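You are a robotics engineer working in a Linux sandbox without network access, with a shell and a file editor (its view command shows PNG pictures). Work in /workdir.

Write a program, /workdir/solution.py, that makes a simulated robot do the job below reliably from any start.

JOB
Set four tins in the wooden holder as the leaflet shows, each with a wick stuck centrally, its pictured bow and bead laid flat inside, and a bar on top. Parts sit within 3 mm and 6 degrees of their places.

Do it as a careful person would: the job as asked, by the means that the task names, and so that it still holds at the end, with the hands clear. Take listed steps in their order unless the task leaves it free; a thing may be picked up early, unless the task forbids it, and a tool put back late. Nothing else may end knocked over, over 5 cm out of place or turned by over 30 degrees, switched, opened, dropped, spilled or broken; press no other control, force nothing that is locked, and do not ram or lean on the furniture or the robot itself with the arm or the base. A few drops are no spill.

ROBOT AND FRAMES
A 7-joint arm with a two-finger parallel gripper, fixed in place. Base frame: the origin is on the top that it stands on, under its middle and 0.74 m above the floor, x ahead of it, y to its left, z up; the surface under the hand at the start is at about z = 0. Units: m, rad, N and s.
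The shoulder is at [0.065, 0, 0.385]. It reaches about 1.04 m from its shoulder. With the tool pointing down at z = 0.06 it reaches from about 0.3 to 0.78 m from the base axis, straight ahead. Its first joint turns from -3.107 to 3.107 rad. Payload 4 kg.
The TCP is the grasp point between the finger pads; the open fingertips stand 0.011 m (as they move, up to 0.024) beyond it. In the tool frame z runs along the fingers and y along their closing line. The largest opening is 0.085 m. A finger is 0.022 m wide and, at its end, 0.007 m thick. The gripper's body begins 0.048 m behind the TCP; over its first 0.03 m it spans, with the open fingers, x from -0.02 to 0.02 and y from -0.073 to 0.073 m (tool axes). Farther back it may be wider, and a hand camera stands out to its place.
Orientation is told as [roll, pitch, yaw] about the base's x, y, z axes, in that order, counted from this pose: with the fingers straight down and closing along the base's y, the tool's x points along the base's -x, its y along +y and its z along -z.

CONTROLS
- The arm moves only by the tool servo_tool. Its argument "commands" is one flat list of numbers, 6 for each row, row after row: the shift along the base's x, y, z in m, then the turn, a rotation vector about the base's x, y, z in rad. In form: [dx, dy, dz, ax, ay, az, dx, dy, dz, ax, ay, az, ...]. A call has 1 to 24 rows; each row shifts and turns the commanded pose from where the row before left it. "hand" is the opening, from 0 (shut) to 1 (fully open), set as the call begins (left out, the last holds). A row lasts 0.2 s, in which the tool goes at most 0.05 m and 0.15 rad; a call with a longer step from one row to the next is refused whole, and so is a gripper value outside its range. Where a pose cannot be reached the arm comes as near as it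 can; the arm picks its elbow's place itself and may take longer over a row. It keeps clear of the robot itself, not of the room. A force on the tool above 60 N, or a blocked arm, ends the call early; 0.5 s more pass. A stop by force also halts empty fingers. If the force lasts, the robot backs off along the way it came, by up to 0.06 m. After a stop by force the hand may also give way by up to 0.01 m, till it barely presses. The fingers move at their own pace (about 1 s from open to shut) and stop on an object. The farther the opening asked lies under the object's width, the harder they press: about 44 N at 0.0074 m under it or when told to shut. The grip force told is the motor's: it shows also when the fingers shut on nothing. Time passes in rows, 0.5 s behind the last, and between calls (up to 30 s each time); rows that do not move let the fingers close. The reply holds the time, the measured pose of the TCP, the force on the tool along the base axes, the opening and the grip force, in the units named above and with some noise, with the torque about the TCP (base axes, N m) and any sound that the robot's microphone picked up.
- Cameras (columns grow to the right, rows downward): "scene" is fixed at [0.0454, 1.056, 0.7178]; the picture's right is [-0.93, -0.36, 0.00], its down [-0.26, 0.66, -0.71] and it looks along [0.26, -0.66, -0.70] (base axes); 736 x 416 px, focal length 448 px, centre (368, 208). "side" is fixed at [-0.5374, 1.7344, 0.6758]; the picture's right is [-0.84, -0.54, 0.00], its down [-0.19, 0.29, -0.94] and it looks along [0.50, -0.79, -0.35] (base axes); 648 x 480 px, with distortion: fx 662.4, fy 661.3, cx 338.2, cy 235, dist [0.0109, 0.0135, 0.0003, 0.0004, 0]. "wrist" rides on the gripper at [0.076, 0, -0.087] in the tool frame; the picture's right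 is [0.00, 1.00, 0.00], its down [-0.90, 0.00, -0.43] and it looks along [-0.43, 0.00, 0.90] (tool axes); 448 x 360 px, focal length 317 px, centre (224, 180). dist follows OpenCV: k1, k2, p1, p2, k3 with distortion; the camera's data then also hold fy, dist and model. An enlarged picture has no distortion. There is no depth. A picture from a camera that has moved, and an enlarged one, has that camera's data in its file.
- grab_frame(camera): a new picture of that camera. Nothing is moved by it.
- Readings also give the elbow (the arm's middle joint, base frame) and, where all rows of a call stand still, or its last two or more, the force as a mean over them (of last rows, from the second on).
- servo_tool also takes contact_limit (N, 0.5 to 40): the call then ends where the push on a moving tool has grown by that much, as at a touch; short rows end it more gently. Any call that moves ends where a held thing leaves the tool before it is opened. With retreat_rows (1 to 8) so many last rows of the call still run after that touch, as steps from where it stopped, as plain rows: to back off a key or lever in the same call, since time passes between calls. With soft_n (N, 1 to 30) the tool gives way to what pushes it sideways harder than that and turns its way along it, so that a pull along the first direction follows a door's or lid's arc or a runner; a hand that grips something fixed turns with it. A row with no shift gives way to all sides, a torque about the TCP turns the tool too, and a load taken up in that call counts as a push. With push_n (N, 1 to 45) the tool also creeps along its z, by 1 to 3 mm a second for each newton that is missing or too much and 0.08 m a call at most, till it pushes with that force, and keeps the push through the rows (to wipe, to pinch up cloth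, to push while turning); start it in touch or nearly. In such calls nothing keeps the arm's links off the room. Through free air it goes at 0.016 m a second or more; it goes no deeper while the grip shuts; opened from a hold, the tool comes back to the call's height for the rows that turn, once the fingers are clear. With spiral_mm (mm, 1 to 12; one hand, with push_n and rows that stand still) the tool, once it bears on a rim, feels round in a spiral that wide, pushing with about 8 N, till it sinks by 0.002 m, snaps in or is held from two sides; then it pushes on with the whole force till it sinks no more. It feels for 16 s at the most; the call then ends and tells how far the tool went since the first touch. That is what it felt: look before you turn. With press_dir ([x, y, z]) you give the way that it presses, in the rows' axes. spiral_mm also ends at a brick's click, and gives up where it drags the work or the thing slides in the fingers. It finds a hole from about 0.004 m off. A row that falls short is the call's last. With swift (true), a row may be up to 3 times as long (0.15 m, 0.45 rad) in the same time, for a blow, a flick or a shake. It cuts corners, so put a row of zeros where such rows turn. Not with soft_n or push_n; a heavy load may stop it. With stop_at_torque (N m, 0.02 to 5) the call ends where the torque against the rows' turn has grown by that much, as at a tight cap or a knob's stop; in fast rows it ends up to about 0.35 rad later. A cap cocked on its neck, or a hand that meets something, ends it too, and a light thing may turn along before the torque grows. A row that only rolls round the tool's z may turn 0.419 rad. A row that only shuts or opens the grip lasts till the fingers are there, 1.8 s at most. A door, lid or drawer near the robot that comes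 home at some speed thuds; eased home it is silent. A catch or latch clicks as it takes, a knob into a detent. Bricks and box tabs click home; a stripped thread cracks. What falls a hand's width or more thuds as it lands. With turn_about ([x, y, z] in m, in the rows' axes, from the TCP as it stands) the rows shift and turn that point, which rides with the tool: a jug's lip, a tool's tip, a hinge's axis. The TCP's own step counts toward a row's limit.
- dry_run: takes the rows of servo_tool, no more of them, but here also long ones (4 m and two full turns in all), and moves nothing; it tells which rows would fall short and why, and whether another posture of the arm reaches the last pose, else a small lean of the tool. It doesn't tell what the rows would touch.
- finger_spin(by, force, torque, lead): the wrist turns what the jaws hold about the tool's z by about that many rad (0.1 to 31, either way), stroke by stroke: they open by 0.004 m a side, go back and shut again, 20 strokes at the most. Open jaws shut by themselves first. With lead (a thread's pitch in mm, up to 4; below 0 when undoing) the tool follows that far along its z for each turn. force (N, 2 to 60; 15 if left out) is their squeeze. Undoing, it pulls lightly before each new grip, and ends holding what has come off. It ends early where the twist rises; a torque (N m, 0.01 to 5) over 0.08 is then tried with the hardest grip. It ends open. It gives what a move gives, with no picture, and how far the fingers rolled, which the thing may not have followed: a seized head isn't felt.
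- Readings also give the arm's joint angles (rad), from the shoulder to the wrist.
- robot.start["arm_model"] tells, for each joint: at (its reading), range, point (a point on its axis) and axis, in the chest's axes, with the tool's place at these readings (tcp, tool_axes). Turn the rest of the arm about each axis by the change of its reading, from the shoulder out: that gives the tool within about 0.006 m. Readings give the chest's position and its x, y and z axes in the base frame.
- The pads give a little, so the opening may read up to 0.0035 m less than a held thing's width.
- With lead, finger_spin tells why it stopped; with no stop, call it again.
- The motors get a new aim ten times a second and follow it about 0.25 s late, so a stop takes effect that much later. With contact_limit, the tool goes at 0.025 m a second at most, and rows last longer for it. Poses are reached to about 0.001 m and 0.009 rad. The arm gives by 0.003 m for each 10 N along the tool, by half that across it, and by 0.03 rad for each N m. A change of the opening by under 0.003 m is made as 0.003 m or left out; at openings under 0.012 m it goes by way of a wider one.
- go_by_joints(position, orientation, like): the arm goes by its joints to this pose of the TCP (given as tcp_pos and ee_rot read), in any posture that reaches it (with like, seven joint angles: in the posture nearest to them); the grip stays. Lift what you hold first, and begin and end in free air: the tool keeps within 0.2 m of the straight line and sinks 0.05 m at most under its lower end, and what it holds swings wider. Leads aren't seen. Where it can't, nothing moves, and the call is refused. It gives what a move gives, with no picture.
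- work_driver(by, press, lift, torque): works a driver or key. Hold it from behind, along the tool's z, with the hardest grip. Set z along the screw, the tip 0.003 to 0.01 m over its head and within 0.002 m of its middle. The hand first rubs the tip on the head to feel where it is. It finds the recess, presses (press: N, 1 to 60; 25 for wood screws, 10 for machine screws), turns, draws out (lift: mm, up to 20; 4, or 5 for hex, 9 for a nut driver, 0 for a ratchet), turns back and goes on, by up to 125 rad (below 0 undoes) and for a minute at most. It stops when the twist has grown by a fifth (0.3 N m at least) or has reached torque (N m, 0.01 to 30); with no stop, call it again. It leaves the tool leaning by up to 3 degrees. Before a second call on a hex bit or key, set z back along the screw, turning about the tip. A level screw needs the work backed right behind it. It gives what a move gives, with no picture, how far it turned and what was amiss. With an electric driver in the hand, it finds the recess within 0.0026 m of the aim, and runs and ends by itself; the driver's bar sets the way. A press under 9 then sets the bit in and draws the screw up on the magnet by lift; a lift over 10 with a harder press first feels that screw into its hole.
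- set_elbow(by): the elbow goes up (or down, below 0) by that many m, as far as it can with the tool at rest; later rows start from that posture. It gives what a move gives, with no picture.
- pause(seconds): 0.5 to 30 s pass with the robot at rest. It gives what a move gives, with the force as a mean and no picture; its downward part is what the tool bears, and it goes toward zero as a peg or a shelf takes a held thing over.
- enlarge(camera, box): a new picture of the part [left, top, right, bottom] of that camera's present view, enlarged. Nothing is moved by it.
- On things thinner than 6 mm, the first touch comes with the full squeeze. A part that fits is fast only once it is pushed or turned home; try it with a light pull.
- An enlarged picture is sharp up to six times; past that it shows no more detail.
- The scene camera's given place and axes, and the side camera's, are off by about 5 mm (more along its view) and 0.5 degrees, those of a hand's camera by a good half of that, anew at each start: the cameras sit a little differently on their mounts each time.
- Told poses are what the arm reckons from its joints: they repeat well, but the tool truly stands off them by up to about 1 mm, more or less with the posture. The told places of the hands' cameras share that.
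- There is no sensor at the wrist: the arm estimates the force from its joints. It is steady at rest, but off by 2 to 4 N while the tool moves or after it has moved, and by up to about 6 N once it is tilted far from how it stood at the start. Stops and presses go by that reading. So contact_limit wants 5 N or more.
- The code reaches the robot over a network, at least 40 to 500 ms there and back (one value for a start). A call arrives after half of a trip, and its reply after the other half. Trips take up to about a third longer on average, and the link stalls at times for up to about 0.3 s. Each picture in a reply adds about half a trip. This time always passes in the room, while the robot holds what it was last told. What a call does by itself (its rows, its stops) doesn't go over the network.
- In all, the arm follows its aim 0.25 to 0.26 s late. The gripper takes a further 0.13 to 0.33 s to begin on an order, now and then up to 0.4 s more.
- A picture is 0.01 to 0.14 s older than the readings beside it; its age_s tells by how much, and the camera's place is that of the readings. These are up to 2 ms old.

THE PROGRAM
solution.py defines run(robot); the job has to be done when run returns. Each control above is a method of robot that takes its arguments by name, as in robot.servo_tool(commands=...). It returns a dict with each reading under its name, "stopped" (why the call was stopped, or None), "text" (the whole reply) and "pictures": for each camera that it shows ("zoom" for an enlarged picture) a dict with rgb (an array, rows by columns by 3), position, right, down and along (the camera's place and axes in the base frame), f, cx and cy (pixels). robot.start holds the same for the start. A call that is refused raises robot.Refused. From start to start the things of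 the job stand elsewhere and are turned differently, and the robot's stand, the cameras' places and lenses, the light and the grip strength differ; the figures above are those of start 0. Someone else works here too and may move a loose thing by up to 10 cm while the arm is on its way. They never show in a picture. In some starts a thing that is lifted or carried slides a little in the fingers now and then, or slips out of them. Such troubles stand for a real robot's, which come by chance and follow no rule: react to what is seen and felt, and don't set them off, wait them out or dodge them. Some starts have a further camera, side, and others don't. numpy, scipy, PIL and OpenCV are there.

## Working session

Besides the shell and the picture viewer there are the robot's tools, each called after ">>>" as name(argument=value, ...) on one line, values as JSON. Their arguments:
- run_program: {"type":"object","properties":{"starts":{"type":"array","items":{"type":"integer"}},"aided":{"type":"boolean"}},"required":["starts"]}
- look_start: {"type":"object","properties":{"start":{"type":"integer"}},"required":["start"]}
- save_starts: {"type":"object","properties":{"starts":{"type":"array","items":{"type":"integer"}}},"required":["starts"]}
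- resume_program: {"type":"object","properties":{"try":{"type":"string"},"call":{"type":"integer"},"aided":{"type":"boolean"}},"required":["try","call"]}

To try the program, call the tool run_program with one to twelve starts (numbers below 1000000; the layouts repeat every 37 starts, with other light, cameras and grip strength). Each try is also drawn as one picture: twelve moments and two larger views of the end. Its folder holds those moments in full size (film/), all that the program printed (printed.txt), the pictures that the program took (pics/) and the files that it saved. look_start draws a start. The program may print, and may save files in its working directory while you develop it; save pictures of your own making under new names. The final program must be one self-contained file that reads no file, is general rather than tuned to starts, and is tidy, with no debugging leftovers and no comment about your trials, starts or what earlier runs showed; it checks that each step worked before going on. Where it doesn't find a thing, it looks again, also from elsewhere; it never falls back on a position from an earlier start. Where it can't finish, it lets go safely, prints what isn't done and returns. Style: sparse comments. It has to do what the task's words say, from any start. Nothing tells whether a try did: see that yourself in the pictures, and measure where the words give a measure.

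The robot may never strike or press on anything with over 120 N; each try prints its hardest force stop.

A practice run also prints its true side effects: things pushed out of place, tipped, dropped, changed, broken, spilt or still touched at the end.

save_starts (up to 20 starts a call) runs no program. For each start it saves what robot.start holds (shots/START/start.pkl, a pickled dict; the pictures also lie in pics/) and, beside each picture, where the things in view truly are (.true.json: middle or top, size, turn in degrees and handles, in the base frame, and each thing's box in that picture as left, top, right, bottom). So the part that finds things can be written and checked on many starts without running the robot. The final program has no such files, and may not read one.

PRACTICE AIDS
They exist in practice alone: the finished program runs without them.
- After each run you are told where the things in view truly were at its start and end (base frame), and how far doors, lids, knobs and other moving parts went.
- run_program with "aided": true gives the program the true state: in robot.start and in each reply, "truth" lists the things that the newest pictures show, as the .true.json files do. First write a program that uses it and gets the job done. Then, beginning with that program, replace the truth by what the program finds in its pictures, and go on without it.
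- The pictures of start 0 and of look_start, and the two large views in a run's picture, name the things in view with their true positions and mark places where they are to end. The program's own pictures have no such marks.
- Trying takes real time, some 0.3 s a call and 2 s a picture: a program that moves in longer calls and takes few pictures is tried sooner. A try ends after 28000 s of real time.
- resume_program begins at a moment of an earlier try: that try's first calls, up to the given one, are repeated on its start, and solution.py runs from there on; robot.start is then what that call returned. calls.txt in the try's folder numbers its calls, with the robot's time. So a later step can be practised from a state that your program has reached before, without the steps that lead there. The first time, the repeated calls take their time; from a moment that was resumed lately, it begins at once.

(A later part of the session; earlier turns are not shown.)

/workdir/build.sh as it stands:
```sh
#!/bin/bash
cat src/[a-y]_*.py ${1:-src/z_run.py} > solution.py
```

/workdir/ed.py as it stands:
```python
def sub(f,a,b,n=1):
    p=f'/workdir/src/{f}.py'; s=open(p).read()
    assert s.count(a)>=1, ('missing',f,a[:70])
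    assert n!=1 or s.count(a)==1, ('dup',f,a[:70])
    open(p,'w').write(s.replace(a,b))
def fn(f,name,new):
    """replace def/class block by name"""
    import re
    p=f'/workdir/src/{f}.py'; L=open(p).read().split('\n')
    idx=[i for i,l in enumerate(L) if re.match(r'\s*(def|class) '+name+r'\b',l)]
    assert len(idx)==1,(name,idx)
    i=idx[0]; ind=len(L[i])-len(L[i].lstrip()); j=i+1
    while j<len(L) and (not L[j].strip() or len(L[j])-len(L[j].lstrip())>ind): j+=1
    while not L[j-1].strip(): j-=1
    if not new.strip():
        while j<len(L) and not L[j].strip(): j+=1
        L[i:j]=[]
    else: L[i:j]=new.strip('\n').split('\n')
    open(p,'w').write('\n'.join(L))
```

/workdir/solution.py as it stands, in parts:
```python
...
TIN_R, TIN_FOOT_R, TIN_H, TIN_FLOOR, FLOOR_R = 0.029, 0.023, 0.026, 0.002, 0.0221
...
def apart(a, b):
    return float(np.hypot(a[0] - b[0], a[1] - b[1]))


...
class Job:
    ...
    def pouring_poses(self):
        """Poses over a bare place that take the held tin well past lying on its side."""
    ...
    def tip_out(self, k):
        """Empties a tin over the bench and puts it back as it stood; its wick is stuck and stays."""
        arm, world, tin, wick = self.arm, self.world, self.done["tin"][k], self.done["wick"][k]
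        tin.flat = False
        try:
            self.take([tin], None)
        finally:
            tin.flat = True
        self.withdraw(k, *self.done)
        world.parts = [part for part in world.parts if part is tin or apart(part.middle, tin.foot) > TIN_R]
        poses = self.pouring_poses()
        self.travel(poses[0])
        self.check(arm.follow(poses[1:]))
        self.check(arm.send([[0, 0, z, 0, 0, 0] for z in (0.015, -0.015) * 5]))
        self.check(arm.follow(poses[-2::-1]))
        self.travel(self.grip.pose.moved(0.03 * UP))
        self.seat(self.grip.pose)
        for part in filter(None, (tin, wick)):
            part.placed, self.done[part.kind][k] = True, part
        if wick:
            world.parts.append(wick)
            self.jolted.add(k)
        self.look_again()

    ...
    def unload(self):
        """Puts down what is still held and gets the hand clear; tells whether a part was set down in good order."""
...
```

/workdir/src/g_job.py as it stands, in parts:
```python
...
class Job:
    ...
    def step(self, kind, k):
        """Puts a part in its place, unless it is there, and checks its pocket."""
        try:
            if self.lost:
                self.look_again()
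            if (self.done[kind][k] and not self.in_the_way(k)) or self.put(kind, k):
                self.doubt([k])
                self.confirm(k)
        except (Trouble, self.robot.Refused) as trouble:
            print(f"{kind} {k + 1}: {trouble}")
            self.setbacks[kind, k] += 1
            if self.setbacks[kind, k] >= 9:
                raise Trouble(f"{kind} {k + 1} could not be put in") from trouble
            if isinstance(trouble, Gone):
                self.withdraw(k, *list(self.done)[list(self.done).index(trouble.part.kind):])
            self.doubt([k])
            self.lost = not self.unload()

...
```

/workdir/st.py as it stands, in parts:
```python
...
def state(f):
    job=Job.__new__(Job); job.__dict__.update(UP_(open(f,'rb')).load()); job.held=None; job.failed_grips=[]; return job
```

```bash
cd /workdir && sed -n 276,600p src/g_job.py
```

```text
            return [self.refit(p, showing(views, p.foot + 0.01 * UP)[:4]) for p in spots[:150]]

        def keep(found, most=4):
            for part in sorted(found, key=lambda part: -part.score):
                others = world.of(part.kind)
                known, disproved = (sum(apart(part.middle, other.middle) < 0.009 for other in group) for group in (others, self.ghosts))
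                if part.score > GOOD_FIT[part.kind] and len(others) < most and not known and disproved < 2:
                    world.parts.append(part)

        keep(fitted(spot_tins(views, area, palette)))
        keep(fitted(spot_bars(views, area, palette, world.holder)))
        if len(world.of("wick")) < 4:
            keep([world.grounded(wick) for wick in fitted(spot_standing_wicks(views, area, palette)) if wick.score > 0.55])
        if len(world.of("wick")) < 4:
            keep([fit_lying_wick(showing(views, wick.middle)[:4], wick)
                  for wick in spot_lying_wicks(views, area, palette) if not world.cluttered(wick.middle)])
        low = spot_trinkets(views, Grid(*area, 0.0008), 0.009, palette)
        high = spot_trinkets(views, Grid(world.holder, 0.12, 0.0008), HOLDER_TOP + 0.006, palette)
        keep(fitted([p for p in low if world.floor(p.foot) < HOLDER_TOP] + [p for p in high if world.floor(p.foot) > TRAY_FLOOR]), most=12)
        missing = [kind for kind in ("bar", "wick") if len(world.of(kind)) < 4]
        near = self.holder_views() if missing else []
        if "bar" in missing:
            fits = [(fit_loose_bar(near, rod), rod.score) for rod in spot_rods(near, "bar", world)]
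            keep([replace(bar, score=bar.score * score) for bar, score in fits])
        if "wick" in missing:
            keep([fit_lying_wick(near, rod) for rod in spot_rods(near, "wick", world)])

    def holder_views(self):
        """Sharp pictures of the holder from four sides, with the wicks and bars that are in their places masked."""
        views, ways = [], []
        for _ in range(4):
            ways.append(self.go_look(self.holder.origin + 0.02 * UP, (-20, 20, -12, 12, 0), ways, 0.3))
            views.append(self.sharp_picture())
        for view, part in itertools.product(views, self.world.of("bar", placed=True)):
            view.hide(hull_points(part))
        for view, part in itertools.product(views, self.world.of("wick", placed=True)):
            view.hide(np.vstack([part.foot + ring(0.002, z, 8) for z in (0.0, WICK_H)]))
        return views

    # ---- moving

    def check(self, stopped):
        if stopped:
            raise Trouble(f"the arm was stopped: {stopped}")

    def load(self):
        if self.held is None:
            return []
        local = self.grip.pose.into(np.vstack([body_points(self.held), self.held.foot]))
        return [(local.min(0), local.max(0))]

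    def rise(self, height):
        """Goes up to a height; where the arm meets something, it first comes nearer to its stand."""
        arm = self.arm
        for _ in range(3):
            stopped = arm.shift(max(0.0, height - arm.pose.p[2]) * UP, 0.03)
            if not stopped:
                break
            arm.shift(0.025 * unit(heading(-arm.pose.wrist)), 0.01)
        self.check(stopped)

    def fly(self, goal):
        """Goes to a pose no higher than the things on the way demand."""
        arm, load, clearance = self.arm, self.load(), self.world.obstacles([self.held], berth=0.008)
        for height in np.arange(min(arm.pose.p[2], goal.p[2], 0.33), 0.34, 0.012):
            up, over = arm.pose.above(height), goal.above(height)
            if all(clearance(pose, arm.gap, load) > 0.007 and lowest(pose, finger_boxes(arm.gap) + load) > 0.012
                   for steps in (1, 3) for pose in sweep(up, arm.twist, over, steps)):
                break
        self.check(arm.follow(line(arm.pose, up) + [up] + sweep(up, arm.twist, over) + [over] + line(over, goal)))
        arm.raise_elbow()

    def travel(self, goal):
        arm, bearing = self.arm, heading(self.world.holder.origin - SHOULDER)
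        for _ in range(3):
            if arm.wound():
                self.fly(Pose(at_height(SHOULDER + 0.37 * unit(bearing), 0.2), tool_axes(bearing + np.clip(arm.twist, -2.5, 2.5))))
                self.check(arm.unwind())
            self.fly(goal)
            if arm.at(goal, 0.06, 0.3) and not arm.at(goal, 0.002, 0.015):
                self.check(arm.follow(line(arm.pose, goal)))
            if arm.at(goal, 0.005, 0.05) and not arm.wound():
                break
        if not arm.at(goal, 0.005, 0.05):
            raise Trouble("the arm did not reach its pose")

    def approach(self, goal, way, last=0.008):
        """Goes along `way` to `last` before a pose and lines up with it there."""
        before = goal.moved(-last * way)
        self.check(self.arm.follow(line(self.arm.pose, before, 0.015)))
        self.check(self.arm.settle(before))

    def close_in(self, goal, way=None):
        """Goes down beside a pose and then sideways into it, to be exact along that way or the holder's x."""
        arm, way = self.arm, -unit(self.holder.yaw) if way is None else way
        for _ in range(5):
            self.check(arm.shift(at_height(goal.p - 0.0016 * way - arm.pose.p, 0.0)))
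            self.approach(goal.moved(-0.0016 * way), -UP, 0.0)
            self.check(arm.shift(at_height(goal.p - arm.pose.p, 0.0)))
            if abs((goal.p - arm.pose.p) @ way) < 0.0003 and apart(goal.p, arm.pose.p) < 0.0007:
                break

    def feel(self, by):
        """Goes on gently; tells whether that ended at a touch. A true touch stops the hand twice, or holds it back."""
        arm, way = self.arm, by / np.linalg.norm(by)
        goal, touch = arm.pose.p + by, None
        while arm.shift(by, 0.003, contact_limit=5):
            if self.held and not self.holding():
                raise Trouble(f"the {self.held.kind} slipped out")
            left = (goal - arm.pose.p) @ way
            if left < 0.0015 or (touch is not None and touch - left < 0.001):
                return True
            by, touch = left * way, left
        left = (goal - arm.pose.p) @ way
        if left > 0.0016:
            self.check(arm.shift(-left * way))
        return left > 0.0016

    def holding(self):
        return abs(self.arm.gap - self.grip.width) < (0.0012 if self.grip.width < 0.01 else 0.0022)

    # ---- taking

    def aim(self, kind, k):
        """Where a part is to go in pocket k: halfway between what the pocket and what the tin ask for."""
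        if kind == "tin":
            return self.world.pocket(k)
        tin = self.done["tin"][k]
        frame, floor = Frame(tin.foot - self.play[k] / 2, self.world.holder.yaw), tin.foot[2] + TIN_FLOOR
        if kind == "wick":
            return frame.out([frame.into(tin.foot)[0] + WICK_OUT, 0], floor)
        x, y = frame.into(self.done["wick"][k].foot)
        if kind == "bar":
            return frame.out([max(0.7 * x, -0.0015), y], tin.foot[2] + BAR_SEAT)
        if kind == "bead":
            return frame.out([min(x - BEAD_CLEAR, -0.012), frame.into(tin.foot)[1]], floor)
        return frame.out([min(x + BOW_CLEAR, BOW_OUTMOST), y / 2], floor)

    def places(self, part, grip, k):
        """How the part may end in pocket k, as (foot, yaw)."""
        yaws = {"tin": all_round(), "bow": [0.0], "bar": [np.pi / 2, -np.pi / 2],
                "wick": part.yaw - heading(grip.pose.axes[:, 0]) + np.array([np.pi / 2, -np.pi / 2]),
                "bead": [part.yaw - heading(grip.pose.p - part.foot)]}[part.kind]
        return [(self.aim(part.kind, k), self.world.holder.yaw + yaw) for yaw in yaws]

    def best_pose(self, part, grip, places, skip=()):
        """The easiest of the poses that bring the part to one of the places, with its cost and place."""
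        clearance, best = self.world.obstacles([part, *skip]), (np.inf, None, None)
        poses = [(carried(grip.pose, part, *place), place) for place in places]
        for pose, place in sorted(poses, key=lambda option: strain(option[0])):
            if strain(pose) < best[0] and within_reach(pose) and within_reach(pose.moved(0.06 * UP)):
                rises = (0.012, 0.03) if part.kind != "tin" and self.world.on_holder(place[0]) else (0, 0.025)
                cost = strain(pose) + risk(min(clearance(pose.moved(rise * UP), grip.wide) for rise in rises))
                best = min(best, (cost, pose, place), key=lambda option: option[0])
        return best

    def sight(self, k):
        """Looks at the tin of pocket k from where the hand is; what is in the tin goes with it."""
        tin = self.done["tin"][k]
        before = tin.foot
        self.update(tin, self.look_at(tin))
        for part in self.contents(k)[1:]:
            part.foot = part.foot + tin.foot - before
        return tin

    def contents(self, k):
        return [parts[k] for parts in self.done.values() if parts[k]]

    def plan(self, parts, k):
        """The part and grip that promise the safest way to pocket k; with k None, to anywhere."""
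        def misgiving(pose):
            return sum(np.linalg.norm(pose.p - failed.p) < 0.008 and np.linalg.norm(pose.axes - failed.axes) < 0.6
                       for failed in self.failed_grips)

        options = [(grip.cost + strain(grip.pose) + (0 if grip.direct else 2) + misgiving(grip.pose), part, grip)
                   for part in parts for grip in GRIPS[part.kind](part, self.world)
                   if within_reach(grip.pose) and within_reach(grip.hover)]
        clearances, rated = {part: self.world.obstacles([part]) for part in parts}, []
        for cost, part, grip in sorted(options, key=lambda option: option[0]):
            if len(rated) >= 4 and cost > sorted(option[0] for option in rated)[3]:
                break
            lifted = 0.004 * (part.lying and not grip.rights)
            cost += risk(min(clearances[part](grip.pose.backed(back), grip.wide) for back in (lifted, 0.02, 0.04, 0.065)))
            if grip.direct and k is not None:
                placing = self.best_pose(part, grip, self.places(part, grip, k), self.contents(k))[0]
                grip.direct = placing < 4
                cost += placing if grip.direct else 2
            rated.append((cost, part, grip))
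        for cost, part, grip in sorted(rated, key=lambda option: option[0])[:12]:
            if cost < 14 and self.arm.can_follow(sweep(self.arm.pose, self.arm.twist, grip.hover)[::2] + [grip.hover, grip.pose]):
                return part, grip
        raise NoGrip(f"there is no way to take a {parts[0].kind}")

    def update(self, part, seen):
        if seen.score < GOOD_FIT[part.kind]:
            self.ghosts.append(replace(part))
            raise Trouble(f"a {part.kind} is not where it was")
        part.foot, part.yaw, part.axis, part.score, part.flat = seen.foot, seen.yaw, seen.axis, seen.score, seen.flat

    def take(self, parts, k):
        arm = self.arm
        part, grip = self.plan(parts, k)
        if part.lying:
            self.update(part, fit_lying_wick(self.look_round(part.middle, 0.06), part))
            part, grip = self.plan([part], k)
        for _ in range(3):
            arm.open_to(grip.wide)
            self.travel(grip.hover)
            if not part.flat and part.kind != "bead":
                break
            planned = replace(part)
            self.update(part, self.look_at(part))
            grip.pose = carried(grip.pose, planned, at_height(part.foot, planned.foot[2]), part.yaw)
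            if apart(part.foot, planned.foot) < 0.003 and abs(wrap(part.yaw - planned.yaw)) < 0.12:
                break
            part, grip = self.plan([part], k)
        else:
            raise Trouble(f"a {part.kind} does not hold still")
        way = grip.pose.axes[:, 2]
        self.failed_grips.append(grip.pose)
        self.approach(grip.pose, way, {"tin": 0.02, "wick": 0.012 if part.lying else 0.026}.get(part.kind, 0.014))
        touched = self.feel(grip.pose.p - arm.pose.p)
        if part.lying and grip.pose.into(part.middle)[2] > 0 and not touched and lowest(grip.pose, finger_boxes(0.0023)) < self.world.floor(part.middle) + 0.001:
            touched = self.feel(-0.002 * UP)
        if touched and arm.pose.p[2] - grip.pose.p[2] > 0.003:
            arm.shift(-0.05 * way)
            raise Trouble(f"something is in the way of a {part.kind}")
        self.check(arm.shift(0.0005 * UP) if touched else arm.settle(grip.pose))
        arm.open_to(grip.squeeze)
        arm.rest(2)
        self.held, self.grip = part, grip
        if abs(arm.gap - grip.width) < grip.doubt:
            grip.width = arm.gap
        if not self.holding():
            self.let_go()
            raise Trouble(f"the grip on a {part.kind} failed")
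        grip.pose = arm.pose
        self.lift(part)
        self.failed_grips.pop()

    def lift(self, part):
        arm, world = self.arm, self.world
        if part.kind == "wick" and not part.lying and world.tin_at(part.foot):
            # Its glue holds the tin's weight, but gives way to a shove.
            for by in (0.0005 * UP, -0.0045 * unit(self.holder.yaw), 0.0035 * unit(self.holder.yaw)):
                self.check(arm.shift(by, 0.002))
        elif part.kind == "wick" and not part.lying and part.foot[2] == POCKET_FLOOR:
            # Near the pocket's wall the tab would catch under it.
            inward = min((world.pocket(k) - part.foot for k in range(4)), key=np.linalg.norm)
            self.check(arm.shift(normal(inward) * max(0.0, np.linalg.norm(inward) - 0.012), 0.003))
        self.check(arm.shift(0.012 * UP, 0.006))
        self.check(arm.shift(0.03 * (UP if world.on_holder(part.middle) else -arm.pose.axes[:, 2]), 0.015))
        if not self.holding():
            raise Trouble(f"the {part.kind} slipped out")

    def in_hand(self):
        """Where the held part would be if it had stayed as it was taken."""
        part, spin = self.held, self.arm.pose.axes @ self.grip.pose.axes.T
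        return replace(part, foot=self.arm.pose.out(self.grip.pose.into(part.foot)), axis=spin @ part.axis,
                       yaw=heading(spin @ unit(part.yaw)))

    def line_up(self, foot, yaw=None):
        """Looks at the held part; gives the pose that brings it to its place."""
        expected = self.in_hand()
        seen = self.look_at(expected)
        if not self.holding():
            raise Trouble(f"the {seen.kind} slipped out")
        slack = 0.002 if seen.kind in ("bow", "bead") else 0.004
        if seen.score < 0.8 * GOOD_FIT[seen.kind] or apart(seen.foot, expected.foot) > slack:
            raise Slid(f"the {seen.kind} has slid in the fingers")
        return carried(self.arm.pose, replace(seen, foot=at_height(seen.foot, expected.foot[2])), foot,
                       seen.yaw if yaw is None else yaw)

    def release(self, by):
        """Opens the fingers by so much, and by more if they stay on the part."""
        arm, before = self.arm, self.arm.gap
        self.held = None
        for extra in (0.0, 0.0015, 0.003):
            arm.open_to(before + by + extra)
            arm.rest(1)
            if arm.gap > min(before + 0.002, FULL_GAP - 0.001):
                break

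    def let_go(self, by=None):
        """Opens the fingers, unless they are empty, and draws them back."""
        if self.arm.gap > self.grip.squeeze + 0.0004:
            self.release(by or max(self.grip.wide - self.grip.width, 0.004))
        self.held = None
        self.check(self.arm.shift(-0.065 * self.arm.pose.axes[:, 2], 0.012))

    # ---- putting down

    def free_spots(self, part):
        """Bare places on the bench with room all round, the handiest first."""
        world = self.world
        spots = world.holder.out(lattice((-0.3, -0.3), (0.3, 0.3), 0.02))
        taken = np.vstack([world.fixtures, world.furniture] + [body_points(p) for p in world.parts if p is not part])
        room = cKDTree(taken[:, :2]).query(spots[:, :2])[0] - (0.01 if part.kind == "bead" else 0.03)
        out = np.linalg.norm((spots - SHOULDER)[:, :2], axis=1)
        costs = (4 * ramp(room, 0.07 if part.lying else 0.045, 0.01) + 10 * np.maximum(abs(out - 0.47) - 0.1, 0)
                 + 2 * np.linalg.norm(spots - part.foot, axis=1) + np.linalg.norm(spots - world.holder.origin, axis=1))
        return [spots[k] for k in np.argsort(costs) if room[k] > 0.012 and not world.cluttered(spots[k])
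                and world.floor(spots[k]) == 0]

    def park(self):
        """Sets the held part down on the bench, where it can be taken in a better grip."""
        arm, part, grip = self.arm, self.held, self.grip
        goal, height = part, 0.0
        if grip.rights:
            spin, pivot = righting(part), part.foot if part.lying else part.middle
            grip = replace(grip, pose=Pose(pivot + spin @ (grip.pose.p - pivot), spin @ grip.pose.axes))
            goal = replace(part, axis=UP.copy())
            if not part.lying:
                under = min(lowest(grip.pose, finger_boxes(grip.width)), lowest(grip.pose, body_boxes(grip.wide)) - 0.004)
                height = max(0.001, part.foot[2] - under)
        elif part.lying:
            height = max(TAB_R, part.foot[2] - lowest(grip.pose, finger_boxes(grip.width)))
        best = (np.inf, None, None)
        for rank, spot in enumerate(self.free_spots(part)[:40:3]):
            places = [(at_height(spot - goal.lying * WICK_H / 2 * unit(a), height + 0.0007), a) for a in all_round(12)]
            if goal.lying or (part.kind in ("bow", "bar") and not grip.rights):
                places = [place for place in places if self.handy(laid(goal, *place), part, well=True)]
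            cost, pose, place = self.best_pose(goal, grip, places, [part])
            best = min(best, (cost + 0.05 * rank, pose, place), key=lambda option: option[0])
            if best[0] < 0.3 + 0.05 * rank:
```

```bash
cd /workdir && sed -n 600,912p src/g_job.py
```

```text
            if best[0] < 0.3 + 0.05 * rank:
                break
        if best[0] > 4:
            raise Trouble(f"there is no room to set a {part.kind} down")
        _, pose, (foot, yaw) = best
        self.travel(pose.moved(0.025 * UP))
        self.approach(pose, -UP, 0.01)
        self.feel(pose.p - (0.003 if part.kind == "bead" else 0) * UP - arm.pose.p)
        part.flat = part.flat and part.kind != "bead"
        rests = laid(goal, foot + 0.022 * (part.kind == "bow" and grip.rights) * unit(yaw), yaw)
        part.foot, part.yaw, part.axis = rests.foot, yaw, rests.axis
        self.let_go()

    def handy(self, part, itself, well=False):
        """Whether a part that lay so could be taken at all, or well in the grip that it needs next."""
        clearance = self.world.obstacles([itself])
        return any(within_reach(grip.pose) and within_reach(grip.hover)
                   and (not well or ((grip.direct or grip.rights) and strain(grip.pose) < (0.3 if part.flat else 0.9)))
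                   and min(clearance(p, grip.wide) for p in (grip.pose.backed(0.004 * (not well)), grip.hover)) > 0.004 * well
                   for grip in GRIPS[part.kind](part, self.world))

    def carry_over(self, k, rise):
        """Brings the held part above its place in pocket k; gives that place."""
        _, pose, place = self.best_pose(self.held, self.grip, self.places(self.held, self.grip, k), self.contents(k))
        if pose is None:
            raise Slid(f"the {self.held.kind} cannot reach its place in this grip")
        self.travel(pose.moved(rise * UP))
        return place

    def touch_down(self, k):
        """Sets the held wick on the tin's floor until it is seen to stand in its place there."""
        arm, tin = self.arm, self.sight(k)
        goal = self.line_up(self.aim("wick", k))
        level = goal.p[2]
        for attempt in range(5):
            self.close_in(goal.moved(0.003 * UP))
            if not self.feel(-0.009 * UP) or abs(arm.pose.p[2] - level) > 0.005:
                raise Slid("the wick does not meet the tin's floor where it should")
            self.sight(k)
            aim = self.aim("wick", k)
            seen = self.look_at(replace(self.in_hand(), foot=at_height(self.in_hand().foot, aim[2])))
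            if seen.score < 0.36:
                raise Slid("the wick has slid in the fingers")
            if inside(Frame(aim, self.world.holder.yaw).into(seen.foot), np.array([0.0003, 0.0006]) * (1 + attempt / 4)):
                break
            goal = arm.pose.moved(at_height(aim - seen.foot, 0.0))
            if attempt < 4:
                self.check(arm.shift(0.002 * UP))
        if arm.pose.p[2] > level + 0.0015 and not self.done["bow"][k]:
            raise Gone(tin)  # it stands on the pocket's edge
        return at_height(seen.foot, aim[2])

    def put_tin(self, k):
        foot, _ = self.carry_over(k, 0.02)
        self.seat(self.line_up(foot))
        return foot, 0.0

    def seat(self, goal):
        """Lowers the held tin into its pocket and lets go."""
        self.approach(goal, -UP, 0.011)
        self.feel(goal.p - 0.002 * UP - self.arm.pose.p)
        if self.arm.pose.p[2] > goal.p[2] + 0.003:
            raise Slid("the tin does not go into its pocket")
        self.let_go(0.01)

    def put_wick(self, k):
        """A wick that is held the least bit askew does not stick; it is then let stand, to be pressed from above."""
        self.carry_over(k, 0.035)
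        self.jolted.discard(k)
        try:
            foot = self.touch_down(k)
            self.press(0.002)
            if not self.lifts_tin(k):
                foot = self.touch_down(k)
                self.jolted.add(k)
        except Trouble:
            foot = at_height(self.in_hand().foot, self.aim("wick", k)[2])
            if not self.holding() or not self.lifts_tin(k):
                raise
        self.let_go(0.012)
        return foot, 0.0

    def press(self, depth):
        self.check(self.arm.shift(-depth * UP, 0.001))
        self.arm.rest(12)
        self.check(self.arm.shift(max(0.0, depth - 0.0015) * UP, 0.002))

    def lifts_tin(self, k):
        """Lifts the held wick a little; if the tin comes up with it, sets that down again."""
        arm, tin, low = self.arm, self.done["tin"][k], self.arm.pose
        self.check(arm.shift(0.011 * UP, 0.002))
        view, merits = [self.close_up(tin.middle, 0.042)], []
        for by in (arm.pose.p - low.p, 0.0):
            seen = fit_rim(view, replace(tin, foot=tin.foot + by), (0.002, 0.001))
            merits.append(seen.score - apart(seen.foot, tin.foot + by) / 0.005)
        if merits[0] > merits[1]:
            self.check(arm.shift(low.p + 0.0012 * UP - arm.pose.p, 0.002))
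        return merits[0] > merits[1]

    def put_bow(self, k):
        """The fingers straddle the wick and drop the bow from as low as they fit into the tin."""
        arm = self.arm
        _, yaw = self.carry_over(k, 0.064)
        tin = self.sight(k)
        foot = Frame(tin.foot, yaw).out([BOW_DROP, 0], tin.foot[2] + TIN_FLOOR)
        goal = self.line_up(foot + 0.0108 * UP, yaw)
        self.approach(goal, -UP, 0.056)
        self.approach(goal, -UP, 0.018)
        if self.feel(goal.p - arm.pose.p) and arm.pose.p[2] > goal.p[2] + 0.004:
            raise Slid("the bow does not go into the tin")
        bow = self.held
        for by in (0.003, 0.0045):
            self.release(by)
            arm.open_to(0.016)
            if arm.gap < 0.02:
                break
            self.check(arm.shift(0.002 * UP))
        self.check(arm.shift(0.065 * UP, 0.012))
        if arm.gap > 0.02:
            self.held = bow
            raise Slid("the bow has stayed in the fingers")
        return foot, yaw

    def put_bead(self, k):
        """The fingers stay just above the bow. With the tin's wall close behind them, they open by the least they can."""
        arm = self.arm
        self.carry_over(k, 0.064)
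        self.sight(k)
        foot = self.aim("bead", k)
        goal = self.line_up(foot + 0.001 * UP)
        over_bow = BOW_H + 0.0012 + 0.0005 * bool(self.tilt(self.done["bow"][k], k))
        self.close_in(goal.above(foot[2] + over_bow + tip_reach(arm.gap)))
        if not self.holding():
            raise Trouble("the bead slipped out")
        self.release(0.004)
        self.check(arm.shift(0.0055 * UP + 0.0005 * unit(self.world.holder.yaw), 0.002))
        arm.open_to(arm.gap - 0.0036)  # lest they wedge in the tin and lift it
        self.check(arm.shift(0.065 * UP, 0.008))
        return foot, 0.0

    def put_bar(self, k):
        """The least push on the tin would set its bead rolling, so the bar is let go just above the rim."""
        arm, wick = self.arm, self.done["wick"][k]
        _, yaw = self.carry_over(k, 0.042)
        self.sight(k)
        foot = self.aim("bar", k)
        goal = self.line_up(foot + 0.0022 * UP, yaw)
        self.close_in(goal.moved((wick.foot[2] + WICK_H + 0.001 - foot[2]) * UP))
        if self.feel((goal.p[2] - arm.pose.p[2]) * UP) and arm.pose.p[2] > goal.p[2] + 0.003:
            self.check(arm.shift(0.035 * UP))
            raise Slid("the bar does not go over the wick")
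        if apart(goal.p, arm.pose.p) > 0.0005:
            self.check(arm.shift(0.7 * at_height(goal.p - arm.pose.p, 0.0)))
        self.let_go(0.004)
        return foot, yaw

    # ---- checking and correcting

    def twist_off(self, part):
        """How far a part is turned from its place."""
        yaw = part.yaw - self.world.holder.yaw
        return {"bow": wrap(yaw), "bar": wrap(2 * yaw - np.pi) / 2}.get(part.kind, 0.0)

    def tilt(self, part, k):
        """How far the wick's tab may tilt a bow whose tails lie on it."""
        wick = self.done["wick"][k]
        out = apart(part.foot, wick.foot) if wick and part.kind == "bow" else np.inf
        return 0.00105 / (min(out, BOW_CLEAR) - 0.0013) if out < BOW_CLEAR + 0.0003 else 0.0

    def skew(self, part, k):
        """The share of the allowed angle that a part is off."""
        return np.hypot(self.twist_off(part), self.tilt(part, k)) / np.radians(6)

    def offset(self, part, k):
        """The share of the allowed distance that a part is off its place, by the pocket or by the tin."""
        place = self.done["tin"][k].foot + PLACE[part.kind] * unit(self.world.holder.yaw)
        off = max(apart(part.foot, place), apart(part.foot, place - self.play[k]))
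        return np.hypot(off, 0.0013 * (part.kind == "bow")) / 0.003

    def misfit(self, part, k):
        return max(self.offset(part, k), self.skew(part, k)) if part.flat else np.inf

    def handiest(self, poses):
        return min(poses, key=lambda pose: strain(pose) + 0.05 * abs(pose.twist - self.arm.twist) + 9 * (not within_reach(pose)))

    def push(self, k):
        """Shoves a bow outward with the edges of the fingers, astride the wick and just above its tab."""
        arm, bow, wick, way = self.arm, self.done["bow"][k], self.done["wick"][k], unit(self.holder.yaw)

        def behind(foot, axes):
            spot = wick.foot + ((foot - wick.foot) @ way - self.bow_back) * way + 0.003 * UP
            return pad_on(spot, axes, 0.007, PAD_HALF * np.sign(axes[:, 0] @ way))

        axes = self.handiest([behind(bow.foot, pitched(self.holder.yaw + flip, lean)) for flip, lean in ((0, -15), (np.pi, 15))]).axes
        arm.open_to(0.007)
        self.travel(behind(bow.foot, axes).moved(0.06 * UP))
        tin = self.sight(k)
        aim, start = self.aim("bow", k), behind(bow.foot - 0.0014 * way, axes)
        was, reached, goal = (bow.foot - tin.foot) @ way, -np.inf, behind(aim, axes).p
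        self.approach(start, -UP, 0.012)
        self.feel(start.p - arm.pose.p)
        for _ in range(6 if arm.pose.p[2] < start.p[2] + 0.001 else 0):
            # The joints stick and jump, so each shove is aimed a little short.
            self.check(arm.shift(((goal - arm.pose.p) @ way - 0.0003) * way))
            reached = max(reached, (arm.pose.p - goal) @ way)
            self.check(arm.shift(-0.0016 * way))
            if reached > -0.0002:
                break
        self.check(arm.shift(0.06 * UP, 0.012))
        expected = max(was, (aim - tin.foot) @ way + reached)
        bow.foot = bow.foot + (expected - was) * way
        self.inspect(k)
        if expected > was:
            lies = (bow.foot - tin.foot) @ way
            self.bow_back += np.clip((0.5 if lies > was + 0.0003 else 1.0) * (lies - expected), -0.0005, 0.0005)

    def drag(self, k):
        """Presses the fingertips on the bow, astride the wick, and draws it toward its place."""
        arm, bow, wick = self.arm, self.done["bow"][k], self.done["wick"][k]
        shift = at_height(self.aim("bow", k) - bow.foot, 0.0)
        way = shift / np.linalg.norm(shift)
        slips_off_tab = 0.0005 * (apart(bow.foot, wick.foot) < 0.0122 and shift @ way > 0.0012)
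        shift, spin = way * min(0.004, shift @ way - slips_off_tab), np.clip(-self.twist_off(bow), -0.25, 0.25)
        along = heading(bow.foot + shift / 2 - wick.foot) - spin / 2
        spot = bow.foot + 0.0055 * unit(along) + (BOW_H - 0.0002) * UP
        start = self.handiest([pad_on(spot, tool_axes(along + flip), 0.0105, edge) for flip, edge in ((0, PAD_HALF), (np.pi, -PAD_HALF))])
        arm.open_to(0.0105)
        self.travel(start.moved(0.056 * UP))
        self.approach(start.moved(-0.001 * way), -UP, 0.004)
        self.check(arm.shift(0.0007 * way))
        if self.feel(-0.008 * UP):
            goal = carried(arm.pose, bow, bow.foot + shift, bow.yaw + spin)
            self.check(arm.shift(-0.0009 * UP))
            halfway = Pose(at_height(goal.p - 0.5 * shift, arm.pose.p[2]), goal.axes)
            if abs(spin) > 0.02 or shift @ way > 0.002:
                self.check(arm.follow(line(arm.pose, halfway, 0.001)))
            self.check(arm.glide(goal, way))
            bow.foot, bow.yaw = bow.foot + shift, bow.yaw + spin
        self.check(arm.shift(0.06 * UP, 0.016))
        self.jolted.add(k)
        self.inspect(k)

    def press_again(self, k):
        """Presses a wick home with a fingertip on its end. In a bare tin it is then tried; if it does not stick, it counts as loose."""
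        arm, wick = self.arm, self.done["wick"][k]
        axes = self.handiest([Pose(wick.foot + WICK_H * UP, tool_axes(self.holder.yaw + side)) for side in all_round(4)]).axes
        arm.open_to(0.0)
        self.travel(pad_on(wick.foot + (WICK_H + 0.02) * UP, axes, 0.0))
        self.approach(pad_on(wick.foot + WICK_H * UP + 0.003 * axes[:, 1], axes, 0.0), -UP, 0.004)
        if self.feel(-0.009 * UP):
            self.press(0.002)
        self.check(arm.shift(0.004 * UP, 0.001))
        self.check(arm.shift(0.02 * UP))
        self.jolted.discard(k)
        if not self.done["bow"][k] and not self.sticks(k):
            self.withdraw(k, "wick")
        self.inspect(k)

    def sticks(self, k):
        """Takes a wick where it stands, to see whether its tin comes up with it."""
        arm, wick = self.arm, self.done["wick"][k]

        def on_stem(axes):
            return pad_on(wick.foot + 0.042 * UP, axes, 0.0023, back=0.01)

        axes = self.handiest([on_stem(tool_axes(self.holder.yaw + side)) for side in (0, np.pi)]).axes
        arm.open_to(0.018)
        self.travel(on_stem(axes).moved(0.04 * UP))
        self.sight(k)
        self.close_in(on_stem(axes), axes[:, 1])
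        try:
            arm.open_to(0.0)
            arm.rest(2)
            if self.lifts_tin(k):
                return True
            self.check(arm.shift(on_stem(axes).p - arm.pose.p, 0.002))
            return False
        finally:
            self.release(0.012)
            arm.shift(0.05 * UP, 0.012)

    def off_centre(self, k):
        """How far a tin stands from where it leaves its wick and its bow the most to spare."""
        wick, tin = self.done["wick"][k], self.done["tin"][k]
        return self.play[k] - np.clip(at_height(tin.foot + WICK_OUT * unit(self.holder.yaw) - wick.foot, 0.0) / 2, -0.0004, 0.0004)

    def centre(self, k):
        """Shuts the fingers on a tin's rim, which pushes it back to the middle of its pocket."""
        arm, tin, off = self.arm, self.done["tin"][k], self.off_centre(k)
        spot, way = at_height(self.world.pocket(k), tin.foot[2] + TIN_H - 0.0005), normal(at_height(off, 0.0))
        start = self.handiest([pad_on(spot, tool_axes(heading(way) + side), 0.057, back=0.009) for side in (np.pi / 2, -np.pi / 2)])
        arm.open_to(0.066)
        self.travel(start.moved(0.045 * UP))
        self.approach(start, -UP, 0.0)
        goal = self.look_at(tin).foot - off
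        for retries in (2, 1, 0):
            arm.open_to(0.055)
            arm.rest(2)
            miss = np.clip((goal - self.look_at(tin).foot) @ way, -0.0015, 0.0015)
            self.release(0.008)
            if abs(miss) < 0.0003 or not retries:
                break
            self.close_in(arm.pose.moved(miss * way), way)
        self.check(arm.shift(0.05 * UP, 0.016))
        self.inspect(k)

    def roll(self, bead, by):
        """Rolls a bead along under the shut fingertips; tells whether there was room for that."""
        arm, top, clearance = self.arm, bead.foot + BEAD_H * UP, self.world.obstacles([bead])
        starts = [pad_on(top - by / 2, tool_axes(heading(by) + flip), 0.0) for flip in (0, np.pi)]
        starts = [pose for pose in starts if all(within_reach(p) and clearance(p, 0.0) > 0.003 for p in (pose, pose.moved(2 * by)))]
        if not starts or self.world.floor(bead.foot + by + 0.008 * normal(by)) != bead.foot[2]:
            return False
```

```bash
cd /workdir && cat src/f_grips.py src/z_run.py; cat stats.py; cat st.py dbgplan.py
```

```text
# ---------------------------------------------------------------- ways to take a part

KNOT_X = 0.0013


@dataclass
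class Grip:
    pose: Pose
    wide: float  # the opening on the way in and out
    width: float  # the opening on the part
    squeeze: float  # the opening asked
    cost: float
    direct: bool = False  # whether the part can go to its place in this grip
    rights: bool = False  # whether the part is to be turned upright, or rolled over, in this grip
    doubt: float = 0.0  # how far the width may be off

    @property
    def hover(self):
        return self.pose.backed(0.065)


def pad_on(point, axes, gap, across=0.0, back=0.0):
    """The pose that brings a spot between the pads, `back` from their tips, to a point."""
    return Pose(point - axes @ np.array([across, 0, tip_reach(gap) - back]), axes)


def pitched(side, degrees):
    """Tool axes leaning about the closing line; above 0 the hand leans away from its camera."""
    return tool_axes(side, np.radians(degrees), side + np.pi)


def low_corner(degrees):
    return -PAD_HALF * np.clip(degrees / 25, -1, 1)


def tips_at(pose, gaps, z):
    return pose.moved((z - min(lowest(pose, finger_boxes(gap)) for gap in gaps)) * UP)


def carried(pose, part, foot, yaw):
    """The pose that keeps the hand's hold on a part when that is at another place."""
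    spin = turn((yaw - part.yaw) * UP)
    return Pose(foot + spin @ (pose.p - part.foot), spin @ pose.axes)


def laid(part, foot, yaw):
    """A part as it rests on the bare bench; a lying wick slopes down from its tab."""
    if part.lying:
        return replace(part, foot=at_height(foot, TAB_R), yaw=yaw, axis=np.cos(0.12) * unit(yaw) - np.sin(0.12) * UP)
    return replace(part, foot=at_height(foot, 0.0), yaw=yaw, axis=UP.copy())


def rolling_way(part):
    """Where the top of a bow or a bar goes when that is rolled about its length."""
    return part.yaw + np.pi / 2 * (part.kind == "bar")


def righting(part):
    """The turn that stands a wick up or levels a bar, or that rolls a bow or a bar on to its next side."""
    if part.leaning:
        return Rotation.align_vectors([UP], [part.axis])[0].as_matrix()
    return turn(np.radians(83) * np.cross(UP, unit(rolling_way(part))))


def rolling_grips(part, point, wide, width):
    """Grips by the two ends, with the hand leaning against the way of the roll."""
    for lean in (47, -36):
        axes = pitched(rolling_way(part) + np.pi * (lean < 0), lean)
        pose = pad_on(point, axes, width, low_corner(lean) * (part.kind == "bow"))
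        yield Grip(tips_at(pose, (wide, width), part.foot[2] + 0.0007), wide, width, width - 0.004, -1.5, rights=True)


def tin_grips(tin, world):
    """A tin that is to be tipped out is taken with the hand leaning the other way."""
    for side, lean in itertools.product(all_round(), (0, 10, -10, 20, -20, 30, -30, 38, 45) if tin.flat else (-38, -32, -26)):
        pose = pad_on(tin.foot + (TIN_H - 0.0005) * UP, pitched(side, lean), 0.057, back=0.0115)
        for wide in (0.072, 0.066):
            cost = abs(lean) / 30 if tin.flat else (38 + lean) / 10
            yield Grip(pose, wide, 0.0572, 0.054, cost + (wide < 0.07) * 0.5, direct=tin.flat and abs(lean) <= 30)


def wick_grips(wick, world):
    if not wick.lying:
        for side, lean in itertools.product(all_round(), (0, 10, -10, 20, -20, 30, -30)):
            pose = pad_on(wick.foot + 0.042 * wick.axis, pitched(side, lean), 0.0023, back=0.01)
            yield Grip(pose, 0.018, 0.0023, 0.0, abs(lean) / 30, direct=lean == 0 and not wick.leaning)
        return
    for flip in (0, 1):
        side = wick.yaw + flip * np.pi
        if wick.foot[2] < TAB_R + 0.0015 and world.floor(wick.foot + WICK_H * wick.axis) == 0 and wick.axis[2] < -0.08:
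            for lean, cost in ((52, -0.9), (49, -0.5)) if flip else ((-44, -1.0), (-40, -0.6)):
                pose = pad_on(wick.foot + 0.034 * wick.axis, pitched(side, lean), 0.0023, low_corner(lean))
                yield Grip(tips_at(pose, [0.0023], 0.0), 0.016, 0.0023, 0.0, cost, rights=True)
        for spot, lean, wide in itertools.product((0.02, 0.025, 0.03, 0.036, 0.044), (0, 15, -15, 30, -30), (0.014, 0.009)):
            point = wick.foot + spot * wick.axis
            pose = pad_on(point, pitched(side, lean), 0.0023, low_corner(lean))
            yield Grip(tips_at(pose, [0.0023], max(world.floor(point), point[2] - 0.003)), wide, 0.0023, 0.0,
                       1.5 + abs(lean) / 30 + abs(spot - 0.025) * 30 + (wide < 0.01) * 0.4
                       + 3 * ramp(point[2] - world.floor(point), 0.003, 0.002))  # the pads ride up on a stem that lies flat
        for across, lean in itertools.product((0.0, 0.007, -0.007), (0, 15, -15, 30, -30)):
            pose = pad_on(wick.foot + 0.0008 * wick.axis, pitched(side, lean), 2 * TAB_R, across)
            under = max(world.floor(point) for point in pose.out(corners((-PAD_HALF, -0.018, 0.02), (PAD_HALF, 0.018, 0.02))))
            pose = tips_at(pose, [2 * TAB_R], max(under + 0.0005, wick.foot[2] - 0.004))
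            if pose.into(wick.foot)[2] < tip_reach(2 * TAB_R) and abs(pose.into(wick.foot)[0]) < 0.009:
                yield Grip(pose, 0.021, 0.0146, 0.012, 2.6 + abs(lean) / 30 + 30 * abs(across))


def bow_grips(bow, world):
    """The pads take the tips of the loops with their very edge, so that they fit into the tin."""
    if not bow.flat:
        yield from rolling_grips(bow, bow.frame.out([KNOT_X, 0]), 0.032, 0.0229)
    for flip, lean in itertools.product((0, 1), (0, 8, -8, 16, -16, 24, -24)):
        side = bow.yaw + flip * np.pi
        edge = (1 - 2 * flip) if lean == 0 else -np.sign(lean)
        outward = edge * (1 - 2 * flip)
        corner = bow.frame.out([KNOT_X + outward * (0.0007 if lean == 0 else 0.003), 0], bow.foot[2] + 0.002)
        yield Grip(pad_on(corner, pitched(side, lean), 0.0229, edge * PAD_HALF), 0.032, 0.0229, 0.019,
                   abs(lean) / 30, direct=bow.flat and lean == 0)


def bead_grips(bead, world):
    """The pads take the bead with a corner, and so high that it hardly falls when they open above the bow.

    In a tin they straddle the wick, and a slight lean keeps them off the bow.
    """
    tin, width = world.tin_at(bead.foot), 0.0136
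    if tin:
        for aside, flip in itertools.product((0, 0.15, -0.15, 0.3, -0.3), (0, 1)):
            inward = heading(tin.foot - bead.foot) + aside
            corner = bead.middle - 0.0003 * UP - 0.0022 * unit(inward)
            pose = pad_on(corner, pitched(inward + flip * np.pi, 4 - 8 * flip), width, (2 * flip - 1) * PAD_HALF)
            yield Grip(pose, 0.0172, width, 0.011, 2 * abs(aside) + 0.3 * flip)
        return
    for side, (lean, edge) in itertools.product(all_round(), ((0, -1), (0, 1), (16, -1), (-16, 1), (26, -1), (-26, 1))):
        beyond, below = (0.003, 0.0025) if lean else (0.0025, -0.0009)
        corner = bead.middle - below * UP + edge * beyond * unit(side)
        yield Grip(pad_on(corner, pitched(side, lean), width, edge * PAD_HALF), 0.022, width if lean else 0.0131, 0.0105,
                   abs(lean) / 30 + 0.3 * (edge > 0), direct=not lean)


def bar_grips(bar, world):
    if bar.leaning:
        spin = righting(bar).T
        for grip in bar_grips(replace(bar, axis=UP), world):
            if not grip.rights and grip.width < 0.02:
                yield replace(grip, pose=Pose(bar.foot + spin @ (grip.pose.p - bar.foot), spin @ grip.pose.axes), rights=True)
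        return
    if not bar.flat and not world.on_holder(bar.foot):
        yield from rolling_grips(bar, bar.foot, FULL_GAP, 0.076)
    wide, width, doubt = (0.026, 0.014, 0.0) if bar.flat else (0.029, 0.0115, 0.0045)
    for flip, lean, roll in itertools.product((0, np.pi), (0, 10, -10, 20, -20, 30, -30, 38, 44), (0, 12, -12)):
        z = bar.foot[2] + (0.0015 if lean or roll else 0.004)
        side = bar.yaw + flip
        axes = pitched(side, lean) @ turn([np.radians(roll), 0, 0])
        for shift in (0, 0.015, -0.015, 0.028, -0.028, 0.036, -0.036):
            pose = pad_on(bar.foot + 0.004 * UP + shift * unit(side), axes, width, low_corner(lean))
            yield Grip(tips_at(pose, (wide, width), z), wide, width, width - doubt - 0.003, abs(lean) / 30 + abs(roll) / 8 + (shift / 0.028) ** 2,
                       direct=bar.flat and abs(lean) <= 10 and not roll and not shift, doubt=doubt)
        side = bar.yaw + flip + np.pi / 2
        for shift in () if roll else (0, 0.005, -0.005):
            pose = pad_on(bar.foot + 0.004 * UP + shift * unit(side), pitched(side, lean), 0.076, 0.7 * low_corner(lean))
            yield Grip(tips_at(pose, (FULL_GAP, 0.076), z), FULL_GAP, 0.076, 0.073, abs(lean) / 30 + abs(shift) * 20 + 0.5)


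def raking_poses(part, way):
    """The shut fingertips on top of a part, and their lean. A stem rolls under them, so they cross it with their length."""
    if part.lying:
        top = part.foot + 0.028 * part.axis + STEM_R * UP
        for side, lean in itertools.product((way, way + np.pi), (0, 12, -12, 22, -22, 32, -32)):
            axes = tool_axes(side, np.radians(lean), side + np.pi / 2)
            yield tips_at(pad_on(top - 0.007 * unit(way) - 0.007 * np.sign(lean) * unit(side + np.pi / 2), axes, 0.0), [0.0], top[2]), lean
    elif part.kind != "wick":
        for side, lean in itertools.product(all_round(), (0, 20, 30, 38, 45)):
            yield tips_at(pad_on(part.middle, pitched(side, lean), 0.0, low_corner(lean)), [0.0], body_points(part)[:, 2].max()), lean


GRIPS = {"tin": tin_grips, "wick": wick_grips, "bow": bow_grips, "bead": bead_grips, "bar": bar_grips}


def strain(pose):
    """How near a pose takes the arm to its stops, or to rolling its forearm over."""
    _, below, beside = wrist_bend(pose)
    return (0.5 * (pose.twist / 2.75) ** 4 + 0.3 * ramp(np.hypot(*pose.wrist[:2]), 0.28, 0.25)
            + 0.8 * ramp(abs(beside) - 0.7 * max(below, 0), 0.03, 0.25))


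def risk(room):
    return 1.5 * ramp(room, 0.007, 0.0) + (4 - 1000 * room if room < 0 else 0)


def run(robot):
    job = Job(robot)
    try:
        job.get_bearings()
        job.work()
    except (Trouble, robot.Refused) as trouble:
        print(f"Stopping: {trouble}")
    finally:
        job.finish()
import re,glob,numpy as np,collections,sys
np.set_printoptions(suppress=True,precision=2,linewidth=200)
def parse(l):
    P={}
    for m in re.finditer(r'\| (\w+) \[\s*(\S+)\s+(\S+?)\s*\] (\S+) m(\S+) s(\S+)( t\d+)?',l):
        P[m[1]]=np.array([float(m[2]),float(m[3]),float(m[4]),float(m[5]),int(m[7][2:]) if m[7] else -1])
    return P
def events(runs):
    for f in sorted(sum([glob.glob(f'runs/{r}_start*/log.txt') for r in runs],[])):
        last={};acts=[]
        for l in open(f):
            m=re.search(r'PLAN (\S+) (\w+)',l)
            if m: acts.append(m[2] if m[1]!='None' else 'park')
            m=re.search(r' W (\w+)',l)
            if m: acts.append(m[1])
            if 'lifts' in l: acts.append('L'+l.split()[-1][0])
            if l.startswith('!!'): acts.append('!!')
            m=re.search(r'INSPECT #\d+ (\d)',l)
            if m:
                P=parse(l);k=int(m[1]); yield f.split('/')[1],l.split()[0],k,acts,last.get(k,{}),P; last[k]=P;acts=[]
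def trace(f):
    T=[]
    for l in open(f):
        m=re.match(r'(\d+) (\d+)s (\w+) (\d+) \[(.*?)\] -> \[(.*?)\] \[(.*?)\] q \[(.*?)\] F \[(.*?)\] (\S+)(.*)',l)
        if m: T.append(dict(n=int(m[1]),t=int(m[2]),rows=int(m[4]),cmd=np.array(m[5].split(),float),p=np.array(m[6].split(),float),r=np.array(m[7].split(),float),F=np.array(m[9].split(),float),gap=float(m[10]),stop=m[11]))
    return T
from vv import *
class UP_(pickle.Unpickler):
    def persistent_load(self,name): return globals()[name]
def state(f):
    job=Job.__new__(Job); job.__dict__.update(UP_(open(f,'rb')).load()); job.held=None; job.failed_grips=[]; return job
from st import *
def options(job,part,n=8):
    w=job.world; cl=w.obstacles([part]); R=[]
    for g in GRIPS[part.kind](part,w):
        if within_reach(g.pose) and within_reach(g.hover):
            room=min(cl(g.pose.backed(b),g.wide) for b in (0,0.02,0.04,0.065))
            R.append((g.cost+strain(g.pose)+2*(not g.direct)+risk(room),g.cost,room*1000,*np.degrees(g.pose.tilt)[:2],g.pose.twist,g.wide,np.linalg.norm(g.pose.wrist)))
    R.sort(); print(len(R)); print(np.array(R[:n]))
    return R
```

```bash
cd /workdir && python - <<'E'
from ed import *
sub('g_job',"self.lost = not self.unload()","self.lost |= not self.unload()")
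sub('g_job',"""        world.parts = [part for part in world.parts if part is tin or apart(part.middle, tin.foot) > TIN_R]
        poses = self.pouring_poses()""","""        world.parts = [part for part in world.parts if part is tin or apart(part.middle, tin.foot) > TIN_R]
        self.lost = True
        poses = self.pouring_poses()""")
sub('g_job',"""            self.jolted.add(k)
        self.lost = True

    def examine""","""            self.jolted.add(k)

    def examine""")
E
./build.sh exp/dev.py && python -m pyflakes solution.py 2>&1 | head; cat vv.py | head -30; python - <<'E'
from st import *
job=state('runs/094_start7/state_wick3_650.pkl')
w=job.world
if not hasattr(w,'wall'): print('no wall')
for p in w.parts:
    if p.kind=='wick': print(p.placed,p.foot,p.axis,p.lying)
E
```

```text
python3.13: No module named pyflakes
from lib import *
from tools import *
def views(run):
    V,mount,o,yaw=pickle.load(open(run+'/views.pkl','rb'))
    return Lazy(V,mount),Frame(o,yaw)
class Lazy:
    def __init__(s,V,m): s.V,s.m=V,m
    def __len__(s): return len(s.V)
    def __getitem__(s,k): return mk(s.V[k],s.m)
def mk(v,mount):
    rgb,told,f,c,gap=v
    return View(dict(rgb=rgb,position=told[0],right=told[1][0],down=told[1][1],along=told[1][2],f=f,cx=c[0]+.5,cy=c[1]+.5),gap).mounted(mount)
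def survey(run,n=1):
    V,mount,o,yaw=pickle.load(open(f'{run}/survey{n}.pkl','rb'))
    return [mk(v,mount) for v in V],Frame(o,yaw)
def bgr(v,mask=False):
    im=v.rgb.clip(0,255).astype(np.uint8)[:,:,::-1].copy()
    if mask:
        cs,_=cv2.findContours(np.uint8(v.free<.5),cv2.RETR_LIST,cv2.CHAIN_APPROX_NONE); cv2.drawContours(im,cs,-1,(0,0,255),1)
    return im
def dots(im,v,pts,col=(0,255,0)):
    for p in v.project(pts): cv2.circle(im,tuple(int(round(x*8)) for x in p),8,col,-1,cv2.LINE_AA,3)
    return im
import re
np.set_printoptions(suppress=True,precision=2,linewidth=200)
def looks(run):
    V,h=views(run); L={}
    for l in open(run+'/log.txt'):
        m=re.search(r'look #(\d+) (\w+) \[(.*?)\] yaw (\S+)(?: ax \[(.*?)\])?',l)
        if m:
True [0.28 0.44 0.01] [0. 0. 1.] False
True [0.19 0.44 0.01] [0. 0. 1.] False
True [0.28 0.36 0.01] [0. 0. 1.] False
False [0.18 0.16 0.01] [-0. -1.  0.] True
```

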